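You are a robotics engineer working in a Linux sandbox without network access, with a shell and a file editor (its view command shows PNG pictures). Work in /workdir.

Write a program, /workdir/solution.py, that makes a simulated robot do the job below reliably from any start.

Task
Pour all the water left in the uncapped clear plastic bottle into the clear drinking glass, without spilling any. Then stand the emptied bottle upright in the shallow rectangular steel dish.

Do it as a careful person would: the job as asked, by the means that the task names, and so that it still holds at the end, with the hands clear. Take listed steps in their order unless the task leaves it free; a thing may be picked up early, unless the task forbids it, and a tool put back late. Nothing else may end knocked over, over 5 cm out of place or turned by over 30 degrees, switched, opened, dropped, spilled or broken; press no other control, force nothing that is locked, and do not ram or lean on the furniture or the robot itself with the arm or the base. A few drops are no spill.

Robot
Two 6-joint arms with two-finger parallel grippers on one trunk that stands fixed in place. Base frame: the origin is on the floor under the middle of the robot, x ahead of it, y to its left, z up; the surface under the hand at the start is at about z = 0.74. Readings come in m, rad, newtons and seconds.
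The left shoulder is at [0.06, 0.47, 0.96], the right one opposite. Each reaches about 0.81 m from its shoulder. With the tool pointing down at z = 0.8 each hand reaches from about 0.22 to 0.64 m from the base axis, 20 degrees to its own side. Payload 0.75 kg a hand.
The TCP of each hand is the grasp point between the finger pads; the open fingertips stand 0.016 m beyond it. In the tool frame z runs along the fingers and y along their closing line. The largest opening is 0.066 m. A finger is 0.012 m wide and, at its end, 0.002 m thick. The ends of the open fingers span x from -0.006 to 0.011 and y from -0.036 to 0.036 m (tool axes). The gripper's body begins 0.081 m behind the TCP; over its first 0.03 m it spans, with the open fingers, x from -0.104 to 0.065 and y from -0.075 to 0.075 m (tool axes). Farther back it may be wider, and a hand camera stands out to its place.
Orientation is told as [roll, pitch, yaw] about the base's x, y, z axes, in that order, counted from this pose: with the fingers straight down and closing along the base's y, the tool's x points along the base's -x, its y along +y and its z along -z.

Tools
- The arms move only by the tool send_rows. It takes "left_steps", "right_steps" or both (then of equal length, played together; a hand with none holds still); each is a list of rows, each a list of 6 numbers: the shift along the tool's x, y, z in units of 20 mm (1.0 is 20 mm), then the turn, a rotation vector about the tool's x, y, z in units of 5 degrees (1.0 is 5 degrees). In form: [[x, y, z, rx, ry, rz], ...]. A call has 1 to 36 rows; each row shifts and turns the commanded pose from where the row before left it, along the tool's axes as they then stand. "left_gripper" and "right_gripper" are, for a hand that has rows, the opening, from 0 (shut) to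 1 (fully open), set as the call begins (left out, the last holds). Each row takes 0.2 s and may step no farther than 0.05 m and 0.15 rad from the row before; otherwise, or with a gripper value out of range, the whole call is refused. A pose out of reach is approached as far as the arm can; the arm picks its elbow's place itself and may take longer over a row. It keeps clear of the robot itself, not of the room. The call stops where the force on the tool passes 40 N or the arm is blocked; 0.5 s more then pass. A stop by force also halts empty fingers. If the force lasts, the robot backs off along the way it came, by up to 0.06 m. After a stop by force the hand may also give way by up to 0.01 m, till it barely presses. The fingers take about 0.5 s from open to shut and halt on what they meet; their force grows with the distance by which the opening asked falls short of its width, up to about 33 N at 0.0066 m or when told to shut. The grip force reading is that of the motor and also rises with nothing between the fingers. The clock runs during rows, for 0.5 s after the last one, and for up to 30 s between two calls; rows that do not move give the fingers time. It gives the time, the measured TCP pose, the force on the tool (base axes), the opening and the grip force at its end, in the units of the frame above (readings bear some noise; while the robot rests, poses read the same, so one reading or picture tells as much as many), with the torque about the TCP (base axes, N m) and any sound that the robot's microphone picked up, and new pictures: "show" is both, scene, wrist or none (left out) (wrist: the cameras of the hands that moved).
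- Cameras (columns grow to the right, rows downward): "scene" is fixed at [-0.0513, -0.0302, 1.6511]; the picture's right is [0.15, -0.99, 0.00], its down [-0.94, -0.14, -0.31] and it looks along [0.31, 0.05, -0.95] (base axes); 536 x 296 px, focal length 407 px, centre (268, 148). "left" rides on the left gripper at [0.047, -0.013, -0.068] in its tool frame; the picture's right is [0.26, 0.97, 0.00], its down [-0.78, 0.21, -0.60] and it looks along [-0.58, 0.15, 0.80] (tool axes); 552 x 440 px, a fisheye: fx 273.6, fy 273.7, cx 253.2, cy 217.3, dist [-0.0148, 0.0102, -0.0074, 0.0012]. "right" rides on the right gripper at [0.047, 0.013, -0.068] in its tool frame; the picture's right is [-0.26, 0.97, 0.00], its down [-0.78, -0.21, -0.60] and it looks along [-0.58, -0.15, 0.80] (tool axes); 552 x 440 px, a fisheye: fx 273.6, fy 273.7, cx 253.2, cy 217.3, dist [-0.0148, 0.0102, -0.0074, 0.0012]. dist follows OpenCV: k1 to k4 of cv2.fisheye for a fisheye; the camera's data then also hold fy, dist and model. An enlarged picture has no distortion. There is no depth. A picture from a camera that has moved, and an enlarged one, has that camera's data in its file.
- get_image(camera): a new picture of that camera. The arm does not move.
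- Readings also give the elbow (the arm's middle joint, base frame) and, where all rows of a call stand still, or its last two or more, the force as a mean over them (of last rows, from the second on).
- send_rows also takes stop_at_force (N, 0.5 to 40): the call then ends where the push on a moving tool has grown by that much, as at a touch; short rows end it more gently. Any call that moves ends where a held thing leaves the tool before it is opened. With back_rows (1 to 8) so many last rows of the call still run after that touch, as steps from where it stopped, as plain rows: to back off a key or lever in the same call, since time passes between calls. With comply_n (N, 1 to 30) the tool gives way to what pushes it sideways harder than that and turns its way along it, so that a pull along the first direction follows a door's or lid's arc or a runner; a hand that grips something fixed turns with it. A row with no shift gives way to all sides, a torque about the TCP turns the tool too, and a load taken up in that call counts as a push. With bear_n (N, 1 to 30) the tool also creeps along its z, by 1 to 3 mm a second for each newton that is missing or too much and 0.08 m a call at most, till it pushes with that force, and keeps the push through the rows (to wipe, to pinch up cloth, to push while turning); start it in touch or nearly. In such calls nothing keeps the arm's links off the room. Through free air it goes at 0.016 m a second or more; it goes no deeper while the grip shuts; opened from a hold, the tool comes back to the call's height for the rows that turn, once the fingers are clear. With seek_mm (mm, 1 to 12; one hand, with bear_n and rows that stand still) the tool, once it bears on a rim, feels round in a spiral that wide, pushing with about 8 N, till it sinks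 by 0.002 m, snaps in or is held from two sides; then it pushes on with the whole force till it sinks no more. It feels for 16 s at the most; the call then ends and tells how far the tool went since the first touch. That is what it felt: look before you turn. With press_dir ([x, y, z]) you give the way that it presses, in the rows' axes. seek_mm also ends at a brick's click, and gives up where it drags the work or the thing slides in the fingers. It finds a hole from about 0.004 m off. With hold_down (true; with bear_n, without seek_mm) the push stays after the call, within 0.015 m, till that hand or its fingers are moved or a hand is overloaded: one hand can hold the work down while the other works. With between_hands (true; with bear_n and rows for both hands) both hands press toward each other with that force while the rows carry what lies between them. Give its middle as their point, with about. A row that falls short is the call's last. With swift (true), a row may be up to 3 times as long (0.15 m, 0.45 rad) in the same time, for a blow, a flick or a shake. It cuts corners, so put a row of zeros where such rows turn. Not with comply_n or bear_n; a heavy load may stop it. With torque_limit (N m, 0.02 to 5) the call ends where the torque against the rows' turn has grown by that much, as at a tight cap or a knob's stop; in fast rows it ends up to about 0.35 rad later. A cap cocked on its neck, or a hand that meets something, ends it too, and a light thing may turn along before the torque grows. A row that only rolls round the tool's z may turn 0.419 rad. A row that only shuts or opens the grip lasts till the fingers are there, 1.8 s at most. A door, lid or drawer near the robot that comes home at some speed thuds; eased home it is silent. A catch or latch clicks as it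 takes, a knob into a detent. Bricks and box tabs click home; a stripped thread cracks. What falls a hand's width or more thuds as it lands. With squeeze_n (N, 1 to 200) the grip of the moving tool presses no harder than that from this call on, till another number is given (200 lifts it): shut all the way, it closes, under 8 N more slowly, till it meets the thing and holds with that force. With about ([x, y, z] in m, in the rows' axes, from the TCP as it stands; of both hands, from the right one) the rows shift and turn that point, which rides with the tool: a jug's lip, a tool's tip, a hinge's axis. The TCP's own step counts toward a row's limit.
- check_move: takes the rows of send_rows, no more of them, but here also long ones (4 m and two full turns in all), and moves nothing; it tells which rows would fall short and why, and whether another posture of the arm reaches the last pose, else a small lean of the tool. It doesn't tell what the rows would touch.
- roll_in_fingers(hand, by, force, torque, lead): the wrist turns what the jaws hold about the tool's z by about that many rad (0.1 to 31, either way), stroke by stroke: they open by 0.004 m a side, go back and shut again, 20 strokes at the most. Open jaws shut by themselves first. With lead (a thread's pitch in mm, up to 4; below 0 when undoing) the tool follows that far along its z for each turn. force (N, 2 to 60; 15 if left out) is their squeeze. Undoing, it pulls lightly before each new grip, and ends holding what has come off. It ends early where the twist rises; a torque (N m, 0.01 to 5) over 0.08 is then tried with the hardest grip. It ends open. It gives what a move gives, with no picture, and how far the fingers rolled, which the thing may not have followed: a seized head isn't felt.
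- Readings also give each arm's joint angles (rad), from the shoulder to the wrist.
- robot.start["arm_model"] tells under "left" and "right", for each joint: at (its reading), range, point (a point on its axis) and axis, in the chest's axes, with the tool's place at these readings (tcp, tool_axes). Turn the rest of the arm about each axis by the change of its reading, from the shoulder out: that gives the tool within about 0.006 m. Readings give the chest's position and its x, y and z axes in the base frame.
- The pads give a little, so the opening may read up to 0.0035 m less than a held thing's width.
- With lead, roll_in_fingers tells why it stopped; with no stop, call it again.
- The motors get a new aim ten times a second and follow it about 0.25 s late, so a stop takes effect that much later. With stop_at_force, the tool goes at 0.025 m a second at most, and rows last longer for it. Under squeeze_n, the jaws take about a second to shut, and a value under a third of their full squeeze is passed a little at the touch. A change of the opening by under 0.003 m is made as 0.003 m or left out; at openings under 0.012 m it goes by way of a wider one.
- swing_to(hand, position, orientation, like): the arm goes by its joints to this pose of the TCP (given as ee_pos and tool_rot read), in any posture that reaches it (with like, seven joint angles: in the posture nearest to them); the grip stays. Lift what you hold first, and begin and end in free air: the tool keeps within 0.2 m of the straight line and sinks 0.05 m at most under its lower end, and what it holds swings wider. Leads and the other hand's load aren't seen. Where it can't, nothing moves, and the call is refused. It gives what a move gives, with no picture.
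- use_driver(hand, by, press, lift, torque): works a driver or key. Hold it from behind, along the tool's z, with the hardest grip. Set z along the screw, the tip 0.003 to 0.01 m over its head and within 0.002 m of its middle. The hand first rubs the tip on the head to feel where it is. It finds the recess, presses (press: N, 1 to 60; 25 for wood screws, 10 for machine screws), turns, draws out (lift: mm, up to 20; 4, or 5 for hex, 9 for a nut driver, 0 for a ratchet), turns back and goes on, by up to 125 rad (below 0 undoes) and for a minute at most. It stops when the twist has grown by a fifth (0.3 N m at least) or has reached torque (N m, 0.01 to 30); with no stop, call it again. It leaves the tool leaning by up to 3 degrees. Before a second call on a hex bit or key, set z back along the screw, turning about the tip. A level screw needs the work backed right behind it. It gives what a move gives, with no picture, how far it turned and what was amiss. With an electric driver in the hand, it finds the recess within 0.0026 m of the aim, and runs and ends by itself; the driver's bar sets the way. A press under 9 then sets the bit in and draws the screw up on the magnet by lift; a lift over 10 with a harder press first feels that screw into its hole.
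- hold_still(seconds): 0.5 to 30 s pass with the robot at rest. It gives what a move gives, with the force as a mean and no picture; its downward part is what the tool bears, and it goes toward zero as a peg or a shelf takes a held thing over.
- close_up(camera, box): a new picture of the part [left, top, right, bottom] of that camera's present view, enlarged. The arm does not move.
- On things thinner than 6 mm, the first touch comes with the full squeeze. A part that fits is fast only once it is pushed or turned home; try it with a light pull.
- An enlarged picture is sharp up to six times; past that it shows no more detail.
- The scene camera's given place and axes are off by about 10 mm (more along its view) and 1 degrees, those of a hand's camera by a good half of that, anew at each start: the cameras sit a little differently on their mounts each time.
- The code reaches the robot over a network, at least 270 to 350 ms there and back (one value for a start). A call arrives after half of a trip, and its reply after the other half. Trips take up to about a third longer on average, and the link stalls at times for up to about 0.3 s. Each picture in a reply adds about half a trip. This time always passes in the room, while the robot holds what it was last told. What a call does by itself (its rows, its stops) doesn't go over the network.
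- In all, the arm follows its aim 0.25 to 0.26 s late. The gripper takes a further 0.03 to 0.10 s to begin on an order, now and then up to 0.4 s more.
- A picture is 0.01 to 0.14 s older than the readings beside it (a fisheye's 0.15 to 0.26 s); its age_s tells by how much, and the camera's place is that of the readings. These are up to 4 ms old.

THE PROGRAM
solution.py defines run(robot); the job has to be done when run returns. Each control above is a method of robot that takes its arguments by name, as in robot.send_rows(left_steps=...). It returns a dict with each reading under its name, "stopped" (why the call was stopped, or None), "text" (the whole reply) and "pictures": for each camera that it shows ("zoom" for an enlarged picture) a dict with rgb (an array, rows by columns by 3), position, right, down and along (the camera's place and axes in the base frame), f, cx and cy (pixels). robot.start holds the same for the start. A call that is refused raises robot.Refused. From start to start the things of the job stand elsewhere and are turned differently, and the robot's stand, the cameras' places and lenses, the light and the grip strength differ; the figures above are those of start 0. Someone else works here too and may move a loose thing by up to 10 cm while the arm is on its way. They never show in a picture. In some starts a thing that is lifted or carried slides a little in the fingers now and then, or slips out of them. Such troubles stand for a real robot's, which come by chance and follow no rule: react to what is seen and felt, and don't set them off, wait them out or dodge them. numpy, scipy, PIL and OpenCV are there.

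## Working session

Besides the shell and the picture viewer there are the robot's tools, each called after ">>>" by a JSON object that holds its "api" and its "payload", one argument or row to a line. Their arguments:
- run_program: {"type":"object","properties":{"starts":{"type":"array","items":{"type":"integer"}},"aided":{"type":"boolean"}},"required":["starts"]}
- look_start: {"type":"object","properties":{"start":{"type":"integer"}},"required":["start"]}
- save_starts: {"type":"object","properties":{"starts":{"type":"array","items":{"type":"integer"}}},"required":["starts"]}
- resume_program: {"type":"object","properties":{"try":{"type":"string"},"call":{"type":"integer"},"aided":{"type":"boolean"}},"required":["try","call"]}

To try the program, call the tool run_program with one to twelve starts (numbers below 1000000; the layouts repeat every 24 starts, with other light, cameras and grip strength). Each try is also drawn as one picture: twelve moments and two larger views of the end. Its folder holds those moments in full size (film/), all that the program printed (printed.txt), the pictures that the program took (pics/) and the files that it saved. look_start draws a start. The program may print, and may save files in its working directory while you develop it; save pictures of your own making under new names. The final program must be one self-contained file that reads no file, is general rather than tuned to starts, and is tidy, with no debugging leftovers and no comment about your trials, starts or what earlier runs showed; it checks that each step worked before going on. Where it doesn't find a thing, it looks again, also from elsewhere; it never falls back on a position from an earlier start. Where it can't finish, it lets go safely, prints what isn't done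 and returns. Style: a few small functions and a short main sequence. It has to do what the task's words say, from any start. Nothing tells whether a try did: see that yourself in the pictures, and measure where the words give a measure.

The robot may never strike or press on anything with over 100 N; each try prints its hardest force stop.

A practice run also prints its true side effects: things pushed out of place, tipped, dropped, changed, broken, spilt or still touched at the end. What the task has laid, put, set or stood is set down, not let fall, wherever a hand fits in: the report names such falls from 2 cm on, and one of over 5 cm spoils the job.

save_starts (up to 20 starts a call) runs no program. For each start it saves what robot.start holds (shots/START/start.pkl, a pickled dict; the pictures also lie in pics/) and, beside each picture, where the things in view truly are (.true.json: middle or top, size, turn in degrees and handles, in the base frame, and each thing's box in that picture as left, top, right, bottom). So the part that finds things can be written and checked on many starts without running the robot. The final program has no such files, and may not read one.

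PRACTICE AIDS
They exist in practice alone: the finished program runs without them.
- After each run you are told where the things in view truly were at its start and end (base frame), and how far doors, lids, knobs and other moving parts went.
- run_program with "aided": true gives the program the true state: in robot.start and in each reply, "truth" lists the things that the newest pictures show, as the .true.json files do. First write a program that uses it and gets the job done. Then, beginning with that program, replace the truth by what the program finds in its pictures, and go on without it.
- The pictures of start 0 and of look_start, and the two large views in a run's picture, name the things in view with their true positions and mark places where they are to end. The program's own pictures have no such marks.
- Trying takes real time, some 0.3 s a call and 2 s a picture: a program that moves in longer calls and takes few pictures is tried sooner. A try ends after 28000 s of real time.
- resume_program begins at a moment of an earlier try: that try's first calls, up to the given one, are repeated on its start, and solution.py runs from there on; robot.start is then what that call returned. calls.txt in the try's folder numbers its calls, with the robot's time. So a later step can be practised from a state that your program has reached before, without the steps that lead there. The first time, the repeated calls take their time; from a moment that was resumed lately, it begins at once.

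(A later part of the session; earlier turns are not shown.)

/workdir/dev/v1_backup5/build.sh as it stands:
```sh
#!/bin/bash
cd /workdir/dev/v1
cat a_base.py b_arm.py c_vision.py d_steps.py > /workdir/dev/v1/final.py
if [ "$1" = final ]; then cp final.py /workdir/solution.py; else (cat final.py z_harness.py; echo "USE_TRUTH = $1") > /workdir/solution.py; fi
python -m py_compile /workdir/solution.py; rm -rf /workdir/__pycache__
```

```bash
cd /workdir/dev/v2; ls -la; cat build.sh; cat a_base.py b_arm.py
```

```text
total 156
drwxr-xr-x 2 agent agent  4096 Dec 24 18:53 .
drwxr-xr-x 9 agent agent  4096 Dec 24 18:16 ..
-rw-r--r-- 1 agent agent  4200 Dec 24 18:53 a_base.py
-rw-r--r-- 1 agent agent  8132 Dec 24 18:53 b_arm.py
-rwxr-xr-x 1 agent agent   318 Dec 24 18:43 build.sh
-rw-r--r-- 1 agent agent  9498 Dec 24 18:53 c_vision.py
-rw-r--r-- 1 agent agent 16336 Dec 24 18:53 d_steps.py
-rw-r--r-- 1 agent agent   306 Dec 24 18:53 ed.py
-rw-r--r-- 1 agent agent 37761 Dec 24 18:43 final.py
-rw-r--r-- 1 agent agent   933 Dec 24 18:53 map.py
-rw-r--r-- 1 agent agent   855 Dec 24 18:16 mouth.py
-rw-r--r-- 1 agent agent  1391 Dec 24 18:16 plan4.py
-rw-r--r-- 1 agent agent   929 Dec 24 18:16 plan7.py
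-rw-r--r-- 1 agent agent  2707 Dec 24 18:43 rep.py
-rw-r--r-- 1 agent agent   899 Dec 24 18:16 show.py
-rw-r--r-- 1 agent agent   626 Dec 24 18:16 slides.py
-rw-r--r-- 1 agent agent   674 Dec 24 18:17 t1.py
-rw-r--r-- 1 agent agent   587 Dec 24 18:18 t2.py
-rw-r--r-- 1 agent agent  1321 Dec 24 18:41 t3.py
-rw-r--r-- 1 agent agent  1364 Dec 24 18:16 vis.py
-rw-r--r-- 1 agent agent   862 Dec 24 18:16 wet.py
-rw-r--r-- 1 agent agent  4443 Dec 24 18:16 z_harness.py
#!/bin/bash
cd /workdir/dev/v2
cat a_base.py b_arm.py c_vision.py d_steps.py > /workdir/dev/v2/final.py
if [ "$1" = final ]; then cp final.py /workdir/solution.py; else (cat final.py z_harness.py; echo "USE_TRUTH = $1") > /workdir/solution.py; fi
python -m py_compile /workdir/solution.py; rm -rf /workdir/__pycache__
"""Pour the bottle's water into the glass, then stand the bottle in the dish.

One hand holds the bottle from the side, just under its neck, and pours by
rolling the wrist. The other hand is the eye: its camera measures the bottle
against the glass or the dish, which cancels the errors of the arms' readings.
"""
from collections import namedtuple
from contextlib import suppress
from itertools import product

import cv2
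import numpy as np
from scipy.spatial.transform import Rotation

UP = np.array([0.0, 0.0, 1.0])
FINGERS_DOWN = np.diag([-1.0, 1.0, -1.0])
TABLE = 0.74
STAND_EDGE = 0.19       # the robot's own stand ends before this x
STAND_TOP = 0.83
CORNERS = np.array([[-0.1, -0.02, -0.1], [-0.1, 0.02, -0.1], [0.065, 0.0, -0.07],
                    [0.02, -0.075, -0.095], [0.02, 0.075, -0.095]])     # of the gripper, in tool axes
GRIP = 0.115            # heights above the bottle's foot: of the grip on its straight body,
ENTRY = 0.168           # of where the open fingers pass round its taper,
MOUTH = 0.213           # and of its mouth
TAPER = (0.021, 0.055), (0.205, 0.145)      # finger openings on the taper, and their heights
LIFT = 0.04             # of the bottle's foot over the table: when carried, and near the glass
HIGH = 0.16
ALOFT = 1.08            # height at which the empty hand is clear of all things
SLANT = np.radians(20)  # dip of the fingers that keeps the gripper's body off the table's things
SKEW = np.radians(20)   # yaw of the pouring axis that keeps that dip while the bottle tilts
FLOW_TILT = 92          # degrees of tilt about which the water begins to run,
EMPTY_TILT = 129        # and by which the bottle has drained
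POUR_STAGES = (68, 4), (78, 1.5), (87, 1), (118, 1.5), (134, 1.5)     # tilt, and degrees a row
LEVEL_POSTURE = [0.9, 0.3, 2.1, 0.0, -0.8, 0.0]
LOOK_POSTURE = [0.9, 0.2, 1.3, 0.0, 1.2, 0.0]
PARK_POSTURE = np.array([0.1, -0.2, 1.7, 0.0, 0.5, 0.0])

Pose = namedtuple("Pose", "p R")


class Failed(Exception):
    """A step could not be done."""


# ---------------------------------------------------------------- geometry

def unit(vector):
    return vector / np.linalg.norm(vector, axis=-1, keepdims=True)


def turn(vector):
    """Rotation matrix of a rotation vector."""
    return cv2.Rodrigues(np.asarray(vector, float))[0]


def turn_of(matrix):
    return Rotation.from_matrix(matrix).as_rotvec()


def turn_between(a, b):
    """The least rotation that takes the unit vector a to b."""
    return turn(np.cross(a, b) / np.sinc(np.arccos(np.clip(a @ b, -1, 1)) / np.pi))


def tilt_of(axis):
    """Degrees between the axis and the vertical."""
    return np.degrees(np.arccos(np.clip(axis[2], -1, 1)))


def at_height(point, z):
    return np.array([point[0], point[1], z])


def apart(a, b):
    """Distance between two places, seen from above."""
    return np.linalg.norm((a - b)[:2])


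def line(start, end, step):
    """Poses on the straight way from start to end, at most step (m) apart."""
    shift, twist = end.p - start.p, turn_of(end.R @ start.R.T)
    count = int(max(np.linalg.norm(shift), 0.25 * np.linalg.norm(twist)) / step) + 1
    return [Pose(start.p + shift * k, turn(twist * k) @ start.R)
            for k in np.linspace(0, 1, count + 1)[1:]]


def level(heading):
    """Tool axes that hold the bottle upright, with the camera underneath."""
    return turn(UP * heading) @ turn([0, np.pi / 2 + SLANT, 0])


def levelled(R):
    """The level tool axes with the same heading as R."""
    return level(np.arctan2(R[1, 2], R[0, 2]))


def camera_axes(picture):
    return np.column_stack([picture[key] for key in ("right", "down", "along")])


def project(picture, points):
    """Pixels of base-frame points, as complex numbers column + i * row."""
    local = (points - picture["position"]) @ camera_axes(picture)
    across = local[..., 0] + 1j * local[..., 1]
    if "dist" in picture:
        angle = np.arctan2(abs(across), local[..., 2])
        bend = np.polyval([*picture["dist"][::-1], 1.0], angle ** 2)
        across *= angle * bend / (abs(across) + 1e-9)
    else:
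        across /= np.maximum(local[..., 2], 1e-3)
    return picture["f"] * across + complex(picture["cx"], picture["cy"])


# ---------------------------------------------------------------- the arms

class Arm:
    """One arm, moved along joint paths with its friction lag made up for."""

    def __init__(self, robot, side):
        self.robot, self.side = robot, side
        self.inward = -1 if side == "left" else 1
        model, chest = robot.start["arm_model"][side], robot.start["chest position"]
        moving = np.ptp(model["range"], axis=1) > 0
        self.zero, self.limits, self.axes, self.points = (
            np.array(model[key])[moving] for key in ("at", "range", "axis", "point"))
        self.points += chest
        self.tool = Pose(np.add(model["tcp"], chest),
                         turn(turn_of(np.transpose(model["tool_axes"]))))
        self.moving = moving
        self.lag = np.zeros((2, 6))
        self.rising = np.zeros(6, int)
        self.read(robot.start)
        self.sent = Pose(self.p, self.R)
        self.picked_at = None
        picture = robot.start["pictures"][side]
        self.mount = Pose(self.R.T @ (picture["position"] - self.p),
                          turn(turn_of(self.R.T @ camera_axes(picture))))

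    def read(self, reply):
        self.p = np.array(reply[self.side + "_ee_pos"])
        angles = reply[self.side + "_tool_rot"]
        self.R = Rotation.from_euler("xyz", angles).as_matrix() @ FINGERS_DOWN
        self.q = np.array(reply[self.side + "_joint angles"])[self.moving]
        self.width = reply[self.side + "_width"]

    def forward(self, q):
        """The tool's pose at the joint angles q, and each joint's point and axis."""
        R, shift, joints = np.eye(3), np.zeros(3), []
        for angle, point, axis in zip(q - self.zero, self.points, self.axes):
            joints.append((R @ point + shift, R @ axis))
            step = turn(unit(axis) * angle)
            shift, R = shift + R @ (point - step @ point), R @ step
        return Pose(R @ self.tool.p + shift, R @ self.tool.R), np.array(joints)

    def solve(self, pose, q):
        """Joint angles near q that reach the pose, or None."""
        for _ in range(40):
            now, joints = self.forward(q)
            miss = np.r_[pose.p - now.p, 0.2 * turn_of(pose.R @ now.R.T)]
            if np.linalg.norm(miss) < 1e-4:
                return np.array(q)
            points, axes = joints[:, 0], joints[:, 1]
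            J = np.hstack([np.cross(axes, now.p - points), 0.2 * axes])
            step = J @ np.linalg.solve(J.T @ J + 1e-5 * np.eye(6), miss)
            q = np.clip(q + step * min(1, 0.4 / abs(step).max()), *self.limits.T)
        return None

    def joints_for(self, pose, q):
        q = self.solve(pose, q)
        if q is None:
            raise Failed(f"the {self.side} arm can't reach a place that it needs")
        return q

    def ease(self, poses, q):
        """How far (rad) the poses keep from joint limits, singularities and the stand."""
        least = 0.4
        for pose in poses:
            q = self.solve(pose, q)
            if q is None:
                return -1.0
            wrist = self.forward(q)[1][4, 0]
            x, _, z = (pose.p + CORNERS @ pose.R.T).T
            least = min(least, 2 * abs(q - self.limits.T).min(), abs(q[4]),
                        5 * (np.linalg.norm((wrist - self.points[0])[:2]) - 0.17),
                        5 * np.maximum(x - STAND_EDGE + 0.04, z - STAND_TOP - 0.01).min())
        return least

    def swing(self, q):
        """Go to the joint angles q through free air; by way of parking if the wrist bends over."""
        if q[4] * self.q[4] < 0 and q is not PARK_POSTURE:
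            self.park()
        like = np.zeros(len(self.moving))
        like[self.moving] = q
        rising = (q > self.q).astype(int)
        pose = self.forward(q + self.lag[rising, range(6)])[0]
        angles = Rotation.from_matrix(pose.R @ FINGERS_DOWN).as_euler("xyz")
        self.read(self.robot.swing_to(hand=self.side, position=pose.p.tolist(),
                                      orientation=angles.tolist(), like=like.tolist()))
        self.sent, self.rising = pose, rising
        self.learn_lag()

    def park(self):
        if abs(self.q - PARK_POSTURE).max() > 0.1:
            with suppress(self.robot.Refused):
                self.swing(PARK_POSTURE)

    def learn_lag(self):
        sent, reached = self.solve(self.sent, self.q), self.solve(Pose(self.p, self.R), self.q)
        if sent is not None and reached is not None and abs(self.q[4]) > 0.2:
            self.lag[self.rising, range(6)] = np.clip(sent - reached, -0.06, 0.06)

    def send(self, poses, **options):
        """Command the poses, one a row. False if the robot stopped on the way."""
        rows = []
        for pose in poses:
            row = np.r_[self.sent.R.T @ (pose.p - self.sent.p) / 0.02,
                        turn_of(self.sent.R.T @ pose.R) / np.radians(5)]
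            parts = int(max(np.linalg.norm(row[:3]) / 2.4, np.linalg.norm(row[3:]) / 1.6)) + 1
            for k in range(parts):
                back = turn(-row[3:] * np.radians(5) * k / parts)
                rows.append((np.r_[back @ row[:3], row[3:]] / parts).tolist())
            self.sent = pose
        for first in range(0, len(rows), 36):
            reply = self.robot.send_rows(**{self.side + "_steps": rows[first:first + 36]}, **options)
            self.read(reply)
            if reply["stopped"]:
                self.sent = Pose(self.p, self.R)
                if "left the tool" not in reply["stopped"]:
                    raise Failed(f"the {self.side} arm was stopped: {reply['stopped']}")
                return False
        return True

    def lead(self, poses):
        """The poses to command: each joint is led by its lag in the way that it turns."""
        last = q = self.joints_for(Pose(self.p, self.R), self.q)
        for pose in poses + poses[-1:]:
            q = self.joints_for(pose, q)
            moved = abs(q - last) > 0.004
            self.rising = np.where(moved, q > last, self.rising)
            last = np.where(moved, q, last)
            yield self.forward(q + self.lag[self.rising, range(6)])[0]

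    def follow(self, poses):
        """Pass through the poses and make sure of the last. False if the load slips on the way."""
        for path in (poses, poses[-1:]):
            if not self.send(list(self.lead(path))):
                return False
            self.learn_lag()
            miss = np.linalg.norm(self.p - poses[-1].p)
            if miss < 0.006:
                break
        if miss > 0.025:
            raise Failed(f"the {self.side} arm did not get where it was sent")
        return True

    def move(self, p, R, step=0.02):
        """Go straight to a pose, by at most step (m) a row."""
        return self.follow(line(Pose(self.p, self.R), Pose(p, R), step))

    def fingers(self, opening):
        self.send(list(self.lead([Pose(self.p, self.R)] * 3)), **{self.side + "_gripper": opening})

    def aim(self, point, bearing, elevation, distance):
        """The tool pose that shows the point in the part of the picture the fingers leave free."""
        sight = turn(UP * bearing) @ [np.cos(elevation), 0.0, -np.sin(elevation)]
        right = unit(np.cross(UP, sight))
        view = np.column_stack([right, np.cross(sight, right), sight])
        R = view @ turn([-np.radians(27), 0, 0]) @ self.mount.R.T
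        return Pose(point - distance * sight - R @ self.mount.p, R)

    def zoom(self, points):
        """An enlarged picture of what lies round the points."""
        lens, axes = self.robot.start["pictures"][self.side], self.R @ self.mount.R
        pixels = project({**lens, "position": self.p + self.R @ self.mount.p,
                          **dict(zip(("right", "down", "along"), axes.T))}, points)
        corners = np.column_stack([pixels.real, pixels.imag])
        size = np.array(lens["rgb"].shape[1::-1])
        low = np.clip(corners.min(axis=0) - 12, 0, size - 41)
        high = np.clip(corners.max(axis=0) + 12, low + 40, size - 1)
        box = [int(value) for value in (*low, *high)]
        return self.robot.close_up(camera=self.side, box=box)["pictures"]["zoom"]
```

```bash
cd /workdir/dev/v2; cat c_vision.py
```

```text
# ---------------------------------------------------------------- seeing

GREY, YELLOW, GREEN = range(3)
Thing = namedtuple("Thing", "name height round blur least_match turns outline marks", defaults=[()])


def curve(colour, points, weight):
    """Rows of (start, end, colour, weight), one for each piece of an edge."""
    count = len(points) - 1
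    return np.c_[points[:-1], points[1:], np.full((count, 2), [colour, weight / count])]


def circle(colour, radius, z, weight, span=np.pi):
    angles = np.linspace(-span, span, int(20 * span))
    points = np.c_[radius * np.cos(angles), radius * np.sin(angles), np.full(len(angles), z)]
    return curve(colour, points, weight)


def rectangle(length, width, z, weight):
    corners = np.array([[1, 1], [-1, 1], [-1, -1], [1, -1], [1, 1]]) * [length / 2, width / 2]
    return np.vstack([curve(GREY, np.linspace([*a, z], [*b, z], 22), weight / 4)
                      for a, b in zip(corners, corners[1:])])


def flanks(low, high, weight):
    """The two sides of a round body, seen from its x axis, between two (radius, z)."""
    return np.vstack([curve(GREY, np.linspace([0.002, side * low[0], low[1]],
                                              [0.002, side * high[0], high[1]], 16), weight / 2)
                      for side in (-1, 1)])


# Origins: the grip on the bottle's axis, the middle of the glass's rim, the dish's floor.
NECK_RING = circle(YELLOW, 0.0148, 0.2 - GRIP, 0.28)
LABEL_HEM = circle(GREEN, 0.032, 0.063 - GRIP, 0.14, span=1.4)
BOTTLE = Thing("bottle", GRIP, round=True, blur=0.0005, least_match=0.38,
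               turns=[[lean, 0, 0] for lean in (-0.16, -0.08, 0, 0.08, 0.16)],
               outline=np.vstack([NECK_RING, LABEL_HEM,
                                  circle(GREY, 0.032, 0.1113 - GRIP, 0.28),
                                  circle(GREEN, 0.032, 0.1115 - GRIP, 0.12, span=1.4),
                                  flanks((0.0318, 0.064 - GRIP), (0.0318, 0.112 - GRIP), 0.18)]),
               marks=(NECK_RING, LABEL_HEM))
GLASS = Thing("glass", 0.092, round=True, blur=0.001, least_match=0.52, turns=[[0, 0, 0]],
              outline=np.vstack([circle(GREY, 0.0387, -0.0015, 0.85),
                                 flanks((0.037, -0.05), (0.0395, -0.005), 0.15)]))
DISH = Thing("dish", 0.002, round=False, blur=0.0013, least_match=0.5,
             turns=[[0, 0, yaw] for yaw in np.radians(range(0, 180, 10))],
             outline=np.vstack([rectangle(0.117, 0.0875, 0.0165, 0.85),
                                rectangle(0.12, 0.09, -0.003, 0.15)]))
THINGS = BOTTLE, GLASS, DISH


def edge_map(layer, faint):
    """How surely each pixel lies on an edge, with twice the edge's direction as phase."""
    down, right = np.gradient(layer)
    along = down - 1j * right
    return along ** 2 / (abs(along) ** 2 + faint ** 2)


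def edge_maps(picture):
    """Maps of the sharp edges in grey, of yellow, and of the edges of green."""
    image = cv2.GaussianBlur(picture["rgb"].astype(np.float32), (0, 0), 0.7) + 12
    red, green, blue = np.moveaxis(np.log(image), 2, 0)
    tint = np.minimum(red, green) - blue - abs(red - green)
    leaf = green - np.maximum(red, blue)
    return np.array([edge_map(green - cv2.GaussianBlur(green, (0, 0), 2), 0.015),
                     np.clip((tint - np.median(tint) - 0.15) / 0.3, 0, 1),
                     edge_map(np.maximum(leaf - np.median(leaf), 0.05), 0.03)], np.complex64)


def soften(picture, maps, place, blur):
    """The maps blurred by as many pixels as the length blur (m) takes up at the place."""
    pixels = max(blur * picture["f"] / np.linalg.norm(place - picture["position"]), 0.7)
    pairs = maps.view(np.float32).reshape(*maps.shape, 2)
    soft = np.array([cv2.GaussianBlur(pair, (0, 0), pixels) for pair in pairs])
    return soft.view(np.complex64)[..., 0]


def match(picture, maps, outline, places, turns):
    """The share of the outline that lies on like edges, for each of the poses."""
    starts, ends = (project(picture, places[:, None] + outline[:, k:k + 3] @ turns.swapaxes(1, 2))
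                    for k in (0, 3))
    colours, weights = outline[:, 6].astype(int), outline[:, 7]
    middle = (starts + ends) / 2
    rows, columns = np.rint(middle.imag).astype(int), np.rint(middle.real).astype(int)
    inside = (rows >= 0) & (rows < maps.shape[1]) & (columns >= 0) & (columns < maps.shape[2])
    edges = maps[colours, rows * inside, columns * inside] * inside
    way = np.exp(-2j * np.angle(ends - starts) * (colours != YELLOW))
    return (edges * way).real @ weights / weights.sum()


def facing(picture, places, axis):
    """Axes for things at these places: z along the axis and x toward the camera."""
    side = unit(np.cross(axis, picture["position"] - places))
    return np.stack([np.cross(side, axis), side, np.broadcast_to(axis, side.shape)], axis=-1)


def fit(picture, maps, thing, guess, shift, lean):
    """The thing's best pose within about shift (m) and lean (rad) of the guess, and its match.

    Clouds of trial poses, begun at several ranges, contract on ever sharper maps.
    """
    random = np.random.default_rng(0)
    R = facing(picture, guess.p, guess.R[:, 2]) if thing.round else guess.R
    pivot = thing.outline[:, :3].mean(axis=0)
    centre = guess.p + R @ pivot
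    sight = centre - picture["position"]
    spread = np.diag([shift] * 3 + [lean, lean, 0 if thing.round else lean]) ** 2
    spread[:3, :3] += np.outer(sight, sight) * 0.02 ** 2
    cost = 0.003 / np.repeat([0.06 * np.linalg.norm(sight), lean], 3) ** 2
    clouds = [(np.r_[sight * nearer, 0, 0, 0], spread) for nearer in np.linspace(-0.08, 0.08, 5)]
    for blur in np.geomspace(shift / 2 + thing.blur, thing.blur, 4):
        soft, shares = soften(picture, maps, centre, blur), []
        for k, (mean, spread) in enumerate(clouds):
            for _ in range(5):
                tries = random.multivariate_normal(mean, spread, 150, check_valid="ignore")
                turns = R @ Rotation.from_rotvec(tries[:, 3:]).as_matrix()
                places = centre + tries[:, :3] - turns @ pivot
                matches = match(picture, soft, thing.outline, places, turns) - tries ** 2 @ cost
                best = tries[np.argsort(-matches)[:20]]
                spread = 0.3 * spread + 0.7 * (best - mean).T @ (best - mean) / len(best)
                mean = best.mean(axis=0)
            clouds[k] = mean, spread
            shares.append(matches.max())
    mean = clouds[np.argmax(shares)][0]
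    R = R @ turn(mean[3:])
    return Pose(centre + mean[:3] - R @ pivot, R), max(shares)


def search(picture, maps, thing, guess, reach):
    """The likeliest poses of the thing within reach (m) of the guess, from a coarse grid."""
    sight = guess.p - picture["position"]
    distance, view = np.linalg.norm(sight), facing(picture, guess.p + UP, unit(sight))
    span = 1.5 * reach + 0.03
    steps = [np.arange(-span, span, distance * share) for share in (0.011, 0.011, 0.07)]
    offsets = np.stack(np.meshgrid(*steps), axis=-1).reshape(-1, 3) @ view.T
    places = guess.p + offsets[(abs(offsets) < [reach, reach, 0.04]).all(axis=1)]
    rays, axes = unit(places - picture["position"]), facing(picture, places, guess.R[:, 2])
    soft = soften(picture, maps, guess.p, 0.006 * distance)
    turns = [turn(vector) for vector in thing.turns]
    parts = np.array_split(np.arange(len(places)), len(places) // 1000 + 1)
    matches = np.hstack([[match(picture, soft, thing.outline[::3], places[part], axes[part] @ R)
                          for R in turns] for part in parts])
    for _ in range(4):
        j, k = np.unravel_index(np.argmax(matches), matches.shape)
        yield Pose(places[k], axes[k] @ turns[j])
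        matches[:, np.linalg.norm(rays - rays[k], axis=1) < 0.035] = -1


def surround(thing, pose, margin):
    """Points that enclose the thing with a margin (m), of at most 0.04 m up and down."""
    points = pose.p + thing.outline[:, :3] @ pose.R.T
    steps = np.diag([margin, margin, min(margin, 0.04)])
    return np.vstack([points + step for step in (*steps, *-steps)])


def shows(picture, thing, pose):
    """Whether the picture bears out the thing's outline and each of its marks at this pose."""
    maps = soften(picture, edge_maps(picture), pose.p, thing.blur)
    return all(match(picture, maps, part, pose.p[None], pose.R[None])[0] > thing.least_match / 2
               for part in (thing.outline, *thing.marks))


def spot(eye, thing, guess, reach):
    """The thing's pose within reach (m) of the guess, from where the eye is now, or None."""
    picture = eye.zoom(surround(thing, guess, reach))
    maps = edge_maps(picture)
    fits = [fit(picture, maps, thing, pose, 0.004, 0.06)
            for pose in search(picture, maps, thing, guess, reach)]
    for pose, share in sorted(fits, key=lambda found: -found[1])[:2]:
        if share > 0.6 * thing.least_match:
            close = eye.zoom(surround(thing, pose, 0.01))
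            pose, share = fit(close, edge_maps(close), thing, pose, 0.002, 0.04)
            near = (abs(pose.p - guess.p) < [reach + 0.03, reach + 0.03, 0.07]).all()
            aligned = tilt_of(guess.R.T @ pose.R[:, 2]) < 25
            if near and aligned and share > thing.least_match and shows(close, thing, pose):
                return pose
    return None


def still_there(eye, thing, pose):
    """Whether the thing is where the eye, unmoved since, has seen it."""
    return shows(eye.zoom(surround(thing, pose, 0.01)), thing, pose)
```

```bash
cd /workdir/dev/v2; cat d_steps.py; cat z_harness.py
```

```text
# ---------------------------------------------------------------- looking

def holding(hand):
    return 0.012 < hand.width < 0.0645


def firm(hand):
    """Whether the fingers sit on the bottle's straight body, and not up on its taper."""
    return holding(hand) and hand.width > 0.046


def hang(hand):
    """How high above its foot the fingers hold the bottle, as far as their opening tells."""
    return GRIP if firm(hand) else np.interp(hand.width, *TAPER)


def roll_of(hand):
    """Degrees by which the hand tilts the bottle, going by its readings."""
    return tilt_of(hand.R @ level(0)[2])


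def standing(thing, place):
    return Pose(at_height(place, TABLE + thing.height), np.eye(3))


def watch(eye, point, skip=0):
    """Take the eye to where it sees the point from aside and above; skip asks for another view."""
    views = []
    for elevation, bearing in product((44, 38, 32, 26), (90, 70, 110, 50)):
        view = eye.aim(point, eye.inward * np.radians(bearing), np.radians(elevation),
                       0.44 + 0.004 * (44 - elevation))
        if view.p[0] > STAND_EDGE + 0.05 and eye.ease([view], LOOK_POSTURE) > 0.1:
            views.append(view)
    for view in views[skip:] + views[:skip]:
        try:
            eye.swing(eye.joints_for(view, LOOK_POSTURE))
            return True
        except eye.robot.Refused:
            continue
    return False


def find(eye, thing, places, height, skip=0):
    """Look for a thing round the place where it was, from several sides if need be."""
    for other, shift in product(range(3), (0.0, -0.08, 0.08)):
        middle = at_height(places[thing.name], height) + [0, eye.inward * shift, 0]
        pose = watch(eye, middle, skip + other) and spot(eye, thing, standing(thing, middle), 0.13)
        if pose and tilt_of(pose.R[:, 2]) < 8 + 2 * other:
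            places[thing.name] = pose.p
            return pose
    raise Failed(f"the {thing.name} was not found again")


def survey(arms, places):
    """Scan the table with both hands' cameras, and note the things' places by name."""
    for (skip, x), eye in product(enumerate((0.36, 0.46, 0.28)), arms):
        for arm in arms:
            arm.park()
        for y in (0.3, 0.14, -0.02):
            middle = np.array([x, -eye.inward * y, 0.82])
            missing = [thing for thing in THINGS if thing.name not in places]
            for thing in missing if missing and watch(eye, middle, skip) else []:
                pose = spot(eye, thing, standing(thing, middle), 0.14)
                if pose:
                    places[thing.name] = pose.p
        if len(places) == len(THINGS):
            eye.park()
            return
    raise Failed(f"of the bottle, the glass and the dish, only {sorted(places)} could be found")


def measure(hand, eye, target, place, reach):
    """See the held bottle against the pose of a standing thing.

    In terms of the hand's readings, that thing is within reach (m) of the place.
    Returns its exact place and the bottle's true axis, or None if the bottle is not seen.
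    """
    bottle = spot(eye, BOTTLE, Pose(hand.p + target.p - place, hand.R @ level(0).T), reach)
    if bottle is None:
        return None
    to_level = turn_between(target.R[:, 2], UP)
    return hand.p - to_level @ (bottle.p - target.p), to_level @ bottle.R[:, 2]


# ---------------------------------------------------------------- planning

def behind(place, R, distance):
    """The pose with the axes R that lies so far behind the place."""
    return Pose(place - distance * np.cross(R[:, 1], UP), R)


def peering(place, R, distance):
    """A pose behind the grip from which the hand's own camera sees the whole bottle."""
    return behind(place, R @ turn([0, 0.18, 0]), distance)


def pouring_axis(hand, R):
    """The level axis about which the hand with the axes R tilts the bottle's mouth to the robot."""
    return turn(-hand.inward * SKEW * UP) @ np.cross(R[:, 1], UP) * -hand.inward


def pour_pose(hand, rim, R, tilt, droop=0.0):
    """The hand's pose from which the bottle, tilted so far (degrees), pours into the glass.

    The mouth stays short of the rim's middle, as the stream arcs forward, and
    as low as the bottle's foot and the gripper's body allow.
    """
    cos, sin = np.cos(np.radians(tilt)), np.sin(np.radians(tilt))
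    out = np.cross(UP, pouring_axis(hand, R))
    height = np.interp(cos, (-0.34, 0, 1), (0.055, 0.06, 0.33))
    mouth = rim + (0.022 + 0.012 * cos) * out + height * UP
    grip = mouth - (MOUTH - GRIP) * (cos * UP - sin * out)
    R = turn(pouring_axis(hand, R) * np.radians(tilt + droop)) @ R
    x, _, z = (grip + CORNERS @ R.T).T
    clear = grip[2] + max(0, *np.minimum(STAND_TOP + 0.025 - z, 3 * (STAND_EDGE + 0.025 - x)))
    return Pose(at_height(grip, min(clear, TABLE + HIGH + hang(hand))), R)


def key_poses(hand, thing, place, R):
    """Poses that the hand passes, in order, in its work at the thing with the level axes R."""
    high, entry, low = (at_height(place, z) for z in (ALOFT, TABLE + ENTRY, TABLE + GRIP))
    if thing is BOTTLE:
        return [behind(high, R, 0.13), peering(entry, R, 0.13), peering(entry, R, 0.08),
                Pose(entry, R), Pose(low, R), Pose(low + HIGH * UP, R)]
    if thing is GLASS:
        return [pour_pose(hand, standing(GLASS, place).p, R, tilt) for tilt in (0, 50, 90, 120, 145)]
    return [behind(low + 0.06 * UP, R, 0.06), Pose(low, R), behind(entry, R, 0.06), behind(high, R, 0.06)]


def room(pose, glass):
    """How far (m) the gripper's body keeps beside or above the glass."""
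    corners = pose.p + CORNERS @ pose.R.T - standing(GLASS, glass).p
    return np.maximum(np.linalg.norm(corners[:, :2], axis=1) - 0.055, corners[:, 2]).min()


def plan(hand, thing, places):
    """The level tool axes that suit the work at the thing best, and the arm's ease with them."""
    place = places[thing.name]
    away = unit(at_height(place - hand.points[0], 0))
    headings = np.arctan2(away[1], away[0]) + hand.inward * np.radians(range(0, 91, 10))
    options = [level(heading) for heading in headings]
    eases = [min(hand.ease(key_poses(hand, thing, place + error * away, R), LEVEL_POSTURE)
                 for error in (0, 0.05)) for R in options]
    if thing is GLASS:      # the eye sees the pour best when the bottle tilts across its view
        merits = eases - 0.2 * np.maximum(1.3 + SKEW - hand.inward * headings, 0)
    else:
        low = standing(BOTTLE, place).p
        merits = eases = np.minimum(eases, [8 * room(Pose(low, R), places["glass"]) for R in options])
    best = np.argmax(merits - 0.003 * np.arange(len(options)))
    return options[best], eases[best]


def roles(arms, places):
    """The arms as (hand, eye): the hand is the one that reaches more of the job with ease."""
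    def merit(arm):
        pick, tip, put = (plan(arm, thing, places)[1] for thing in THINGS)
        return min(pick, tip, 0.1), min(pick, tip, put)
    return sorted(arms, key=merit, reverse=True)


# ---------------------------------------------------------------- handling

def close_in(hand, eye, seen, R):
    """Bring the open fingers round the bottle's taper, guided by the hand's own camera.

    False if the bottle does not stay where the eye has seen it.
    """
    bottle, rise = standing(BOTTLE, seen.p), ENTRY - GRIP
    for distance, reach in ((0.13, 0.07), (0.08, 0.02)):
        hand.move(*peering(bottle.p + rise * UP, R, distance))
        bottle = spot(hand, BOTTLE, bottle, reach)
        if bottle is None:
            return False
    R, entry = turn_between(UP, bottle.R[:, 2]) @ R, bottle.p + rise * bottle.R[:, 2]
    hand.move(*behind(entry, R, 0.05))
    return still_there(eye, BOTTLE, seen) and hand.move(*behind(entry, R, -0.008), 0.01)


def clasp(hand):
    """Feel the height on the taper, slide the open fingers down it and shut them on the body."""
    place, R = hand.p, hand.R
    hand.fingers(0)
    if holding(hand):
        place = place + (GRIP - np.interp(hand.width, *TAPER)) * UP
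        hand.fingers(1)
        hand.move(place, R, 0.006)
        hand.fingers(0)
    return firm(hand)


def touch_down(hand):
    """Lower the bottle in small steps until the hand no longer follows."""
    start = Pose(hand.p, hand.R)
    for z in np.arange(hand.p[2] - 0.006, TABLE + GRIP - 0.06, -0.006):
        before = hand.p[2]
        if holding(hand):
            hand.send(list(hand.lead([Pose(at_height(start.p, z), start.R)])))
        if hand.p[2] > max(z + 0.007, before - 0.003):
            return


def let_go(hand):
    """Open, rise to where the bottle is narrow, draw back and rise clear."""
    place, R = hand.p + (ENTRY - GRIP) * UP, hand.R
    hand.fingers(1)
    hand.move(place, R, 0.008)
    hand.move(*behind(place + 0.05 * UP, R, 0.06), 0.01)
    hand.move(at_height(hand.p, ALOFT), levelled(R))


def pick_up(hand, eye, places):
    """Take the bottle and lift it off the table; grip anew if it slides."""
    for _ in range(16):
        bottle = find(eye, BOTTLE, places, 0.85)
        R = plan(hand, BOTTLE, places)[0]
        hand.swing(hand.joints_for(behind(at_height(bottle.p, ALOFT), R, 0.13), LEVEL_POSTURE))
        hand.fingers(1)
        if not still_there(eye, BOTTLE, bottle):
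            continue
        if close_in(hand, eye, bottle, R) and clasp(hand):
            hand.picked_at, width = Pose(hand.p, hand.R), hand.width
            if hand.move(hand.p + LIFT * UP, hand.R, 0.012) and hand.width > width - 0.004:
                return
            put_back(hand, eye, places)
        else:
            let_go(hand)
    raise Failed("the bottle could not be held")


def way_to(hand, goal, places, berth):
    """Poses that take the bottle to the goal: high within berth (m) of the glass, else low.

    They pass the place that it was taken from, if that is on the way, as the
    table is known to be clear there.
    """
    def clear(p):
        lift = max(np.interp(apart(p, places["glass"]), (berth, berth + 0.08), (HIGH, LIFT)),
                   np.interp(apart(p, places["dish"]), (0.13, 0.17), (LIFT + 0.02, LIFT)))
        return at_height(p, TABLE + lift + hang(hand))

    now = Pose(hand.p, hand.R)
    by = hand.picked_at if apart(hand.picked_at.p, goal.p) < apart(now.p, goal.p) else now
    way = [Pose(clear(p), R) for p, R in line(now, by, 0.015) + line(by, goal, 0.015)]
    return line(now, way[0], 0.012) + way + line(way[-1], goal, 0.012)


def carry(hand, eye, goal, places, berth=0.18):
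    """Carry the bottle to the goal pose, with the eye out of the way. False if it is lost."""
    eye.park()
    for _ in range(3):
        if not holding(hand) or hand.follow(way_to(hand, goal, places, berth)):
            break
    places["bottle"] = hand.p
    return holding(hand)


def put_back(hand, eye, places):
    """Stand the bottle where it was taken from."""
    place, R = hand.picked_at
    if apart(hand.p, place) > 0.02:
        carry(hand, eye, Pose(at_height(place, TABLE + 0.025 + hang(hand)), R), places)
    touch_down(hand)
    let_go(hand)


def bring_over(hand, eye, thing, places, attempt):
    """Carry the bottle to above the thing. Returns its pose, or None if they have not met."""
    place = places[thing.name]
    goal = key_poses(hand, thing, place, plan(hand, thing, places)[0])[0]
    berth, look_at = (0.18, 0.9) if thing is GLASS else (0.08, 0.85)
    if not carry(hand, eye, goal, places, berth):
        let_go(hand)
        return None
    pose = find(eye, thing, places, look_at, attempt % 3)
    return pose if apart(pose.p, place) < 0.06 else None


# ---------------------------------------------------------------- the job

def tip(hand, rim, R, droop, goal, rate):
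    """Bring the bottle over the glass to the tilt goal (degrees), by rate degrees a row."""
    tilt = roll_of(hand) - droop
    hand.move(*pour_pose(hand, rim, R, tilt, droop), 0.01)
    angles = np.linspace(tilt, goal, int(abs(goal - tilt) / rate) + 2)
    hand.follow([pour_pose(hand, rim, R, angle, droop) for angle in angles])


def tip_out(hand, eye, glass):
    """Tilt the bottle stage by stage, aiming anew at each, and right it. True if it is emptied."""
    R, rim, sight = levelled(hand.R), standing(GLASS, glass.p).p, unit(glass.p - eye.p)
    across, stage, droop, ranges = pouring_axis(hand, R), 0, 0.0, []
    try:
        for _ in range(len(POUR_STAGES) + 5):
            tip(hand, rim, R, droop, *POUR_STAGES[stage])
            if not (holding(hand) and still_there(eye, GLASS, glass)):
                return False
            aimed_at, roll = rim, roll_of(hand)
            seen = measure(hand, eye, glass, rim, 0.03 if stage else 0.07)
            if seen:
                rim = seen[0] - (MOUTH - GRIP) * (seen[1] @ across) * across
                ranges.append(rim @ sight)      # what one picture tells least well
                rim += (np.mean(ranges) - ranges[-1]) * sight
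                droop = np.clip(roll - tilt_of(seen[1]), -10, 15)
            elif roll - droop < FLOW_TILT:
                return False
            if roll - droop > EMPTY_TILT:
                hand.robot.hold_still(seconds=2)
                return True
            if roll - droop > FLOW_TILT or np.linalg.norm(rim - aimed_at) < 0.01:
                stage = min(stage + 1, len(POUR_STAGES) - 1)
        return False
    finally:
        tip(hand, rim, R, droop, 0, 4)


def pour(hand, eye, places):
    for attempt in range(8):
        if not holding(hand):
            pick_up(hand, eye, places)
        glass = bring_over(hand, eye, GLASS, places, attempt)
        if holding(hand) and not firm(hand) and attempt < 3:
            put_back(hand, eye, places)
        elif glass and tip_out(hand, eye, glass):
            return
    raise Failed("the bottle could not be kept over the glass")


def stands_in(eye, dish):
    """Whether the eye sees the bottle upright on the floor of the dish."""
    bottle = spot(eye, BOTTLE, standing(BOTTLE, dish.p), 0.04)
    if not (bottle and still_there(eye, DISH, dish)):
        return False
    foot = dish.R.T @ (bottle.p - GRIP * bottle.R[:, 2] - dish.p)
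    return tilt_of(dish.R.T @ bottle.R[:, 2]) < 6 and (abs(foot) < [0.03, 0.016, 0.012]).all()


def lower_into(hand, eye, dish):
    """Steer the bottle upright over the middle of the dish and set it on the floor."""
    floor, R = standing(DISH, dish.p).p + (hang(hand) - GRIP) * UP, hand.R
    for gap, reach in [(0.07, 0.07)] + [(0.035, 0.03)] * 4:
        hand.move(floor + (GRIP + gap) * UP, R, 0.012)
        seen = (holding(hand) and still_there(eye, DISH, dish)
                and measure(hand, eye, dish, floor, reach))
        if not seen:
            return False
        floor, axis = seen
        R = turn_between(axis, UP) @ hand.R
        if gap < 0.05 and apart(hand.p - GRIP * axis, floor) < 0.004 and tilt_of(axis) < 3:
            break
    hand.move(floor + (GRIP + 0.01) * UP, R, 0.006)
    touch_down(hand)
    return stands_in(eye, dish)


def stand_in_dish(hand, eye, places):
    for attempt in range(6):
        if plan(hand, DISH, places)[1] < min(0.12, plan(eye, DISH, places)[1]):
            if holding(hand):
                put_back(hand, eye, places)
            hand, eye = eye, hand
        if not holding(hand):
            pick_up(hand, eye, places)
        dish = bring_over(hand, eye, DISH, places, attempt)
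        if dish and (lower_into(hand, eye, dish) or not holding(hand)):
            let_go(hand)
            if stands_in(eye, dish):
                return
    raise Failed("the bottle could not be stood in the dish")


def give_up(arms, places):
    """Stand the bottle back on the table if a hand still holds it."""
    for hand, eye in (arms, arms[::-1]):
        if holding(hand):
            with suppress(Failed, hand.robot.Refused):
                put_back(hand, eye, places)


def run(robot):
    arms, places = [Arm(robot, "left"), Arm(robot, "right")], {}
    not_done = ["pouring the water into the glass", "standing the bottle in the dish"]
    try:
        survey(arms, places)
        hand, eye = roles(arms, places)
        pour(hand, eye, places)
        not_done.pop(0)
        stand_in_dish(hand, eye, places)
    except (Failed, robot.Refused) as trouble:
        give_up(arms, places)
        print(f"Not done: {' and '.join(not_done)}, because {trouble}.")


# ================================================================ development harness
import pickle, inspect, traceback, builtins, time
np.set_printoptions(precision=3, suppress=True, linewidth=200)
LOG, CALLS, TRUE, WET = [], [], {}, True
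NAMES = {'bottle': 'water bottle', 'glass': 'tumbler', 'dish': 'steel parts dish', "bottle's neck": 'water bottle'}
_out = open('out.txt', 'w')
def note(*a): _out.write(' '.join(str(x) for x in a) + '\n'); _out.flush()
def where():
    names = [f.function for f in inspect.stack(0)[1:][::-1]]
    names = names[len(names) - names[::-1].index('run'):]
    return '/'.join(n for n in names if n not in ('call', 'send', 'follow', 'spot', 'move', 'still_there', '<lambda>', 'entry'))
class Spy:
    def __init__(s, robot): s.r = robot; s.start = robot.start; s.Refused = robot.Refused; s.pics = []; s.keep(robot.start)
    def keep(s, r):
        for t in r.get('truth') or []:
            if 'centre' in t: TRUE[t['name']] = t
    def __getattr__(s, name):
        def call(**kw):
            r = getattr(s.r, name)(**kw); s.keep(r)
            if name in ('get_image', 'close_up'):
                s.pics.append(list(r['pictures'].values())[0])
            else:
                side = kw.get('hand') or ('left' if 'left_steps' in kw else 'right'); b = TRUE.get('water bottle', {})
                extra = [l for l in r['text'].split('\n') if not l.startswith(('left_', 'right_', 'time', 'chest', 'left joints', 'right joints', 'truth'))]
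                note(f"{r['time_s']:6.1f} {side[0]} {where():38s}", np.array(r[side + '_ee_pos']), 'w', r[side + '_width'], r['stopped'] or '', b.get('centre', ''), b.get('tilt', ''), b.get('foot_top_z', [''])[0], extra or '')
            return r
        return call
_spot, _run, _follow = spot, run, Arm.follow
def follow(self, poses):
    ok = _follow(self, poses); e = (self.p - poses[-1].p) * 1000
    CALLS.append(dict(side=self.side, err=e, lag=self.lag.copy(), q=self.q, where=where()))
    if abs(e).max() > 4: note('         err', e.round(), 'lag', self.lag[:, 1])
    return ok
Arm.follow = follow
def true_pose(thing, guess):
    t = TRUE.get(NAMES[thing.name])
    if not t: return None
    c = np.array(t['centre'])
    if thing is DISH: return Pose(at_height(c, TABLE + 0.002), turn(UP * np.radians(t['yaw'])))
    if thing is GLASS: return Pose(at_height(c, 0.832), np.eye(3))
    axis = guess.R[:, 2]
    if t['tilt'] > 30:
        flat = unit(axis * [1, 1, 0]); a = np.radians(t['tilt']); axis = flat * np.sin(a) + UP * np.cos(a)
    return Pose(c + (GRIP - 0.106) * axis, turn_between(UP, axis))
_fit, FITS = fit, []
def fit(*a):
    r = _fit(*a); FITS.append((tuple(r[0]), r[1])); return r
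def entry(eye, thing, guess, reach, got, **more):
    true = true_pose(thing, Pose(*got) if got else guess)
    LOG.append(dict(where=where(), side=eye.side, thing=thing.name, guess=tuple(guess), reach=reach, got=got and tuple(got), true=true and tuple(true), fits=list(FITS),
                    pics=eye.robot.pics, truth={k: TRUE.get(k) for k in set(NAMES.values())}, arms={a.side: (a.p, a.R, a.width) for a in ARMS}, **more))
    return true
def spot(eye, thing, guess, reach, *a):
    eye.robot.pics = []; t0 = time.process_time(); FITS.clear()
    got = _spot(eye, thing, guess, reach, *a); true = entry(eye, thing, guess, reach, got)
    note(f'   spot {len(LOG) - 1} {where()} {eye.side} {thing.name}', got and got.p, got and got.R[:, 2], 'off', got and true and got.p - true.p, np.array([f[1] for f in FITS]).round(2), f'{time.process_time() - t0:.1f}s')
    return got
_still = still_there
def still_there(eye, thing, pose):
    eye.robot.pics = []; FITS.clear()
    if thing is GLASS and WET: eye.zoom(surround(thing, Pose(pose.p - 0.09 * UP, pose.R), 0.06)[::2])
    got = _still(eye, thing, pose); entry(eye, thing, pose, 0, pose, still=got)
    pic = eye.robot.pics[-1]; share = match(pic, soften(pic, edge_maps(pic), pose.p, 0.001), thing.outline, pose.p[None], pose.R[None])[0]
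    note(f'   still {len(LOG) - 1} {where()} {thing.name} {share:.2f}', '' if got else 'NOT THERE')
    return got
ARMS = []
_init = Arm.__init__
def init(self, *a): _init(self, *a); ARMS.append(self)
Arm.__init__ = init
def run(robot):
    try: _run(Spy(robot))
    except Exception: note(traceback.format_exc()); builtins.print(traceback.format_exc()[-150:])
    finally: pickle.dump(LOG, open('log.pkl', 'wb')); pickle.dump(CALLS, open('calls.pkl', 'wb'))
```

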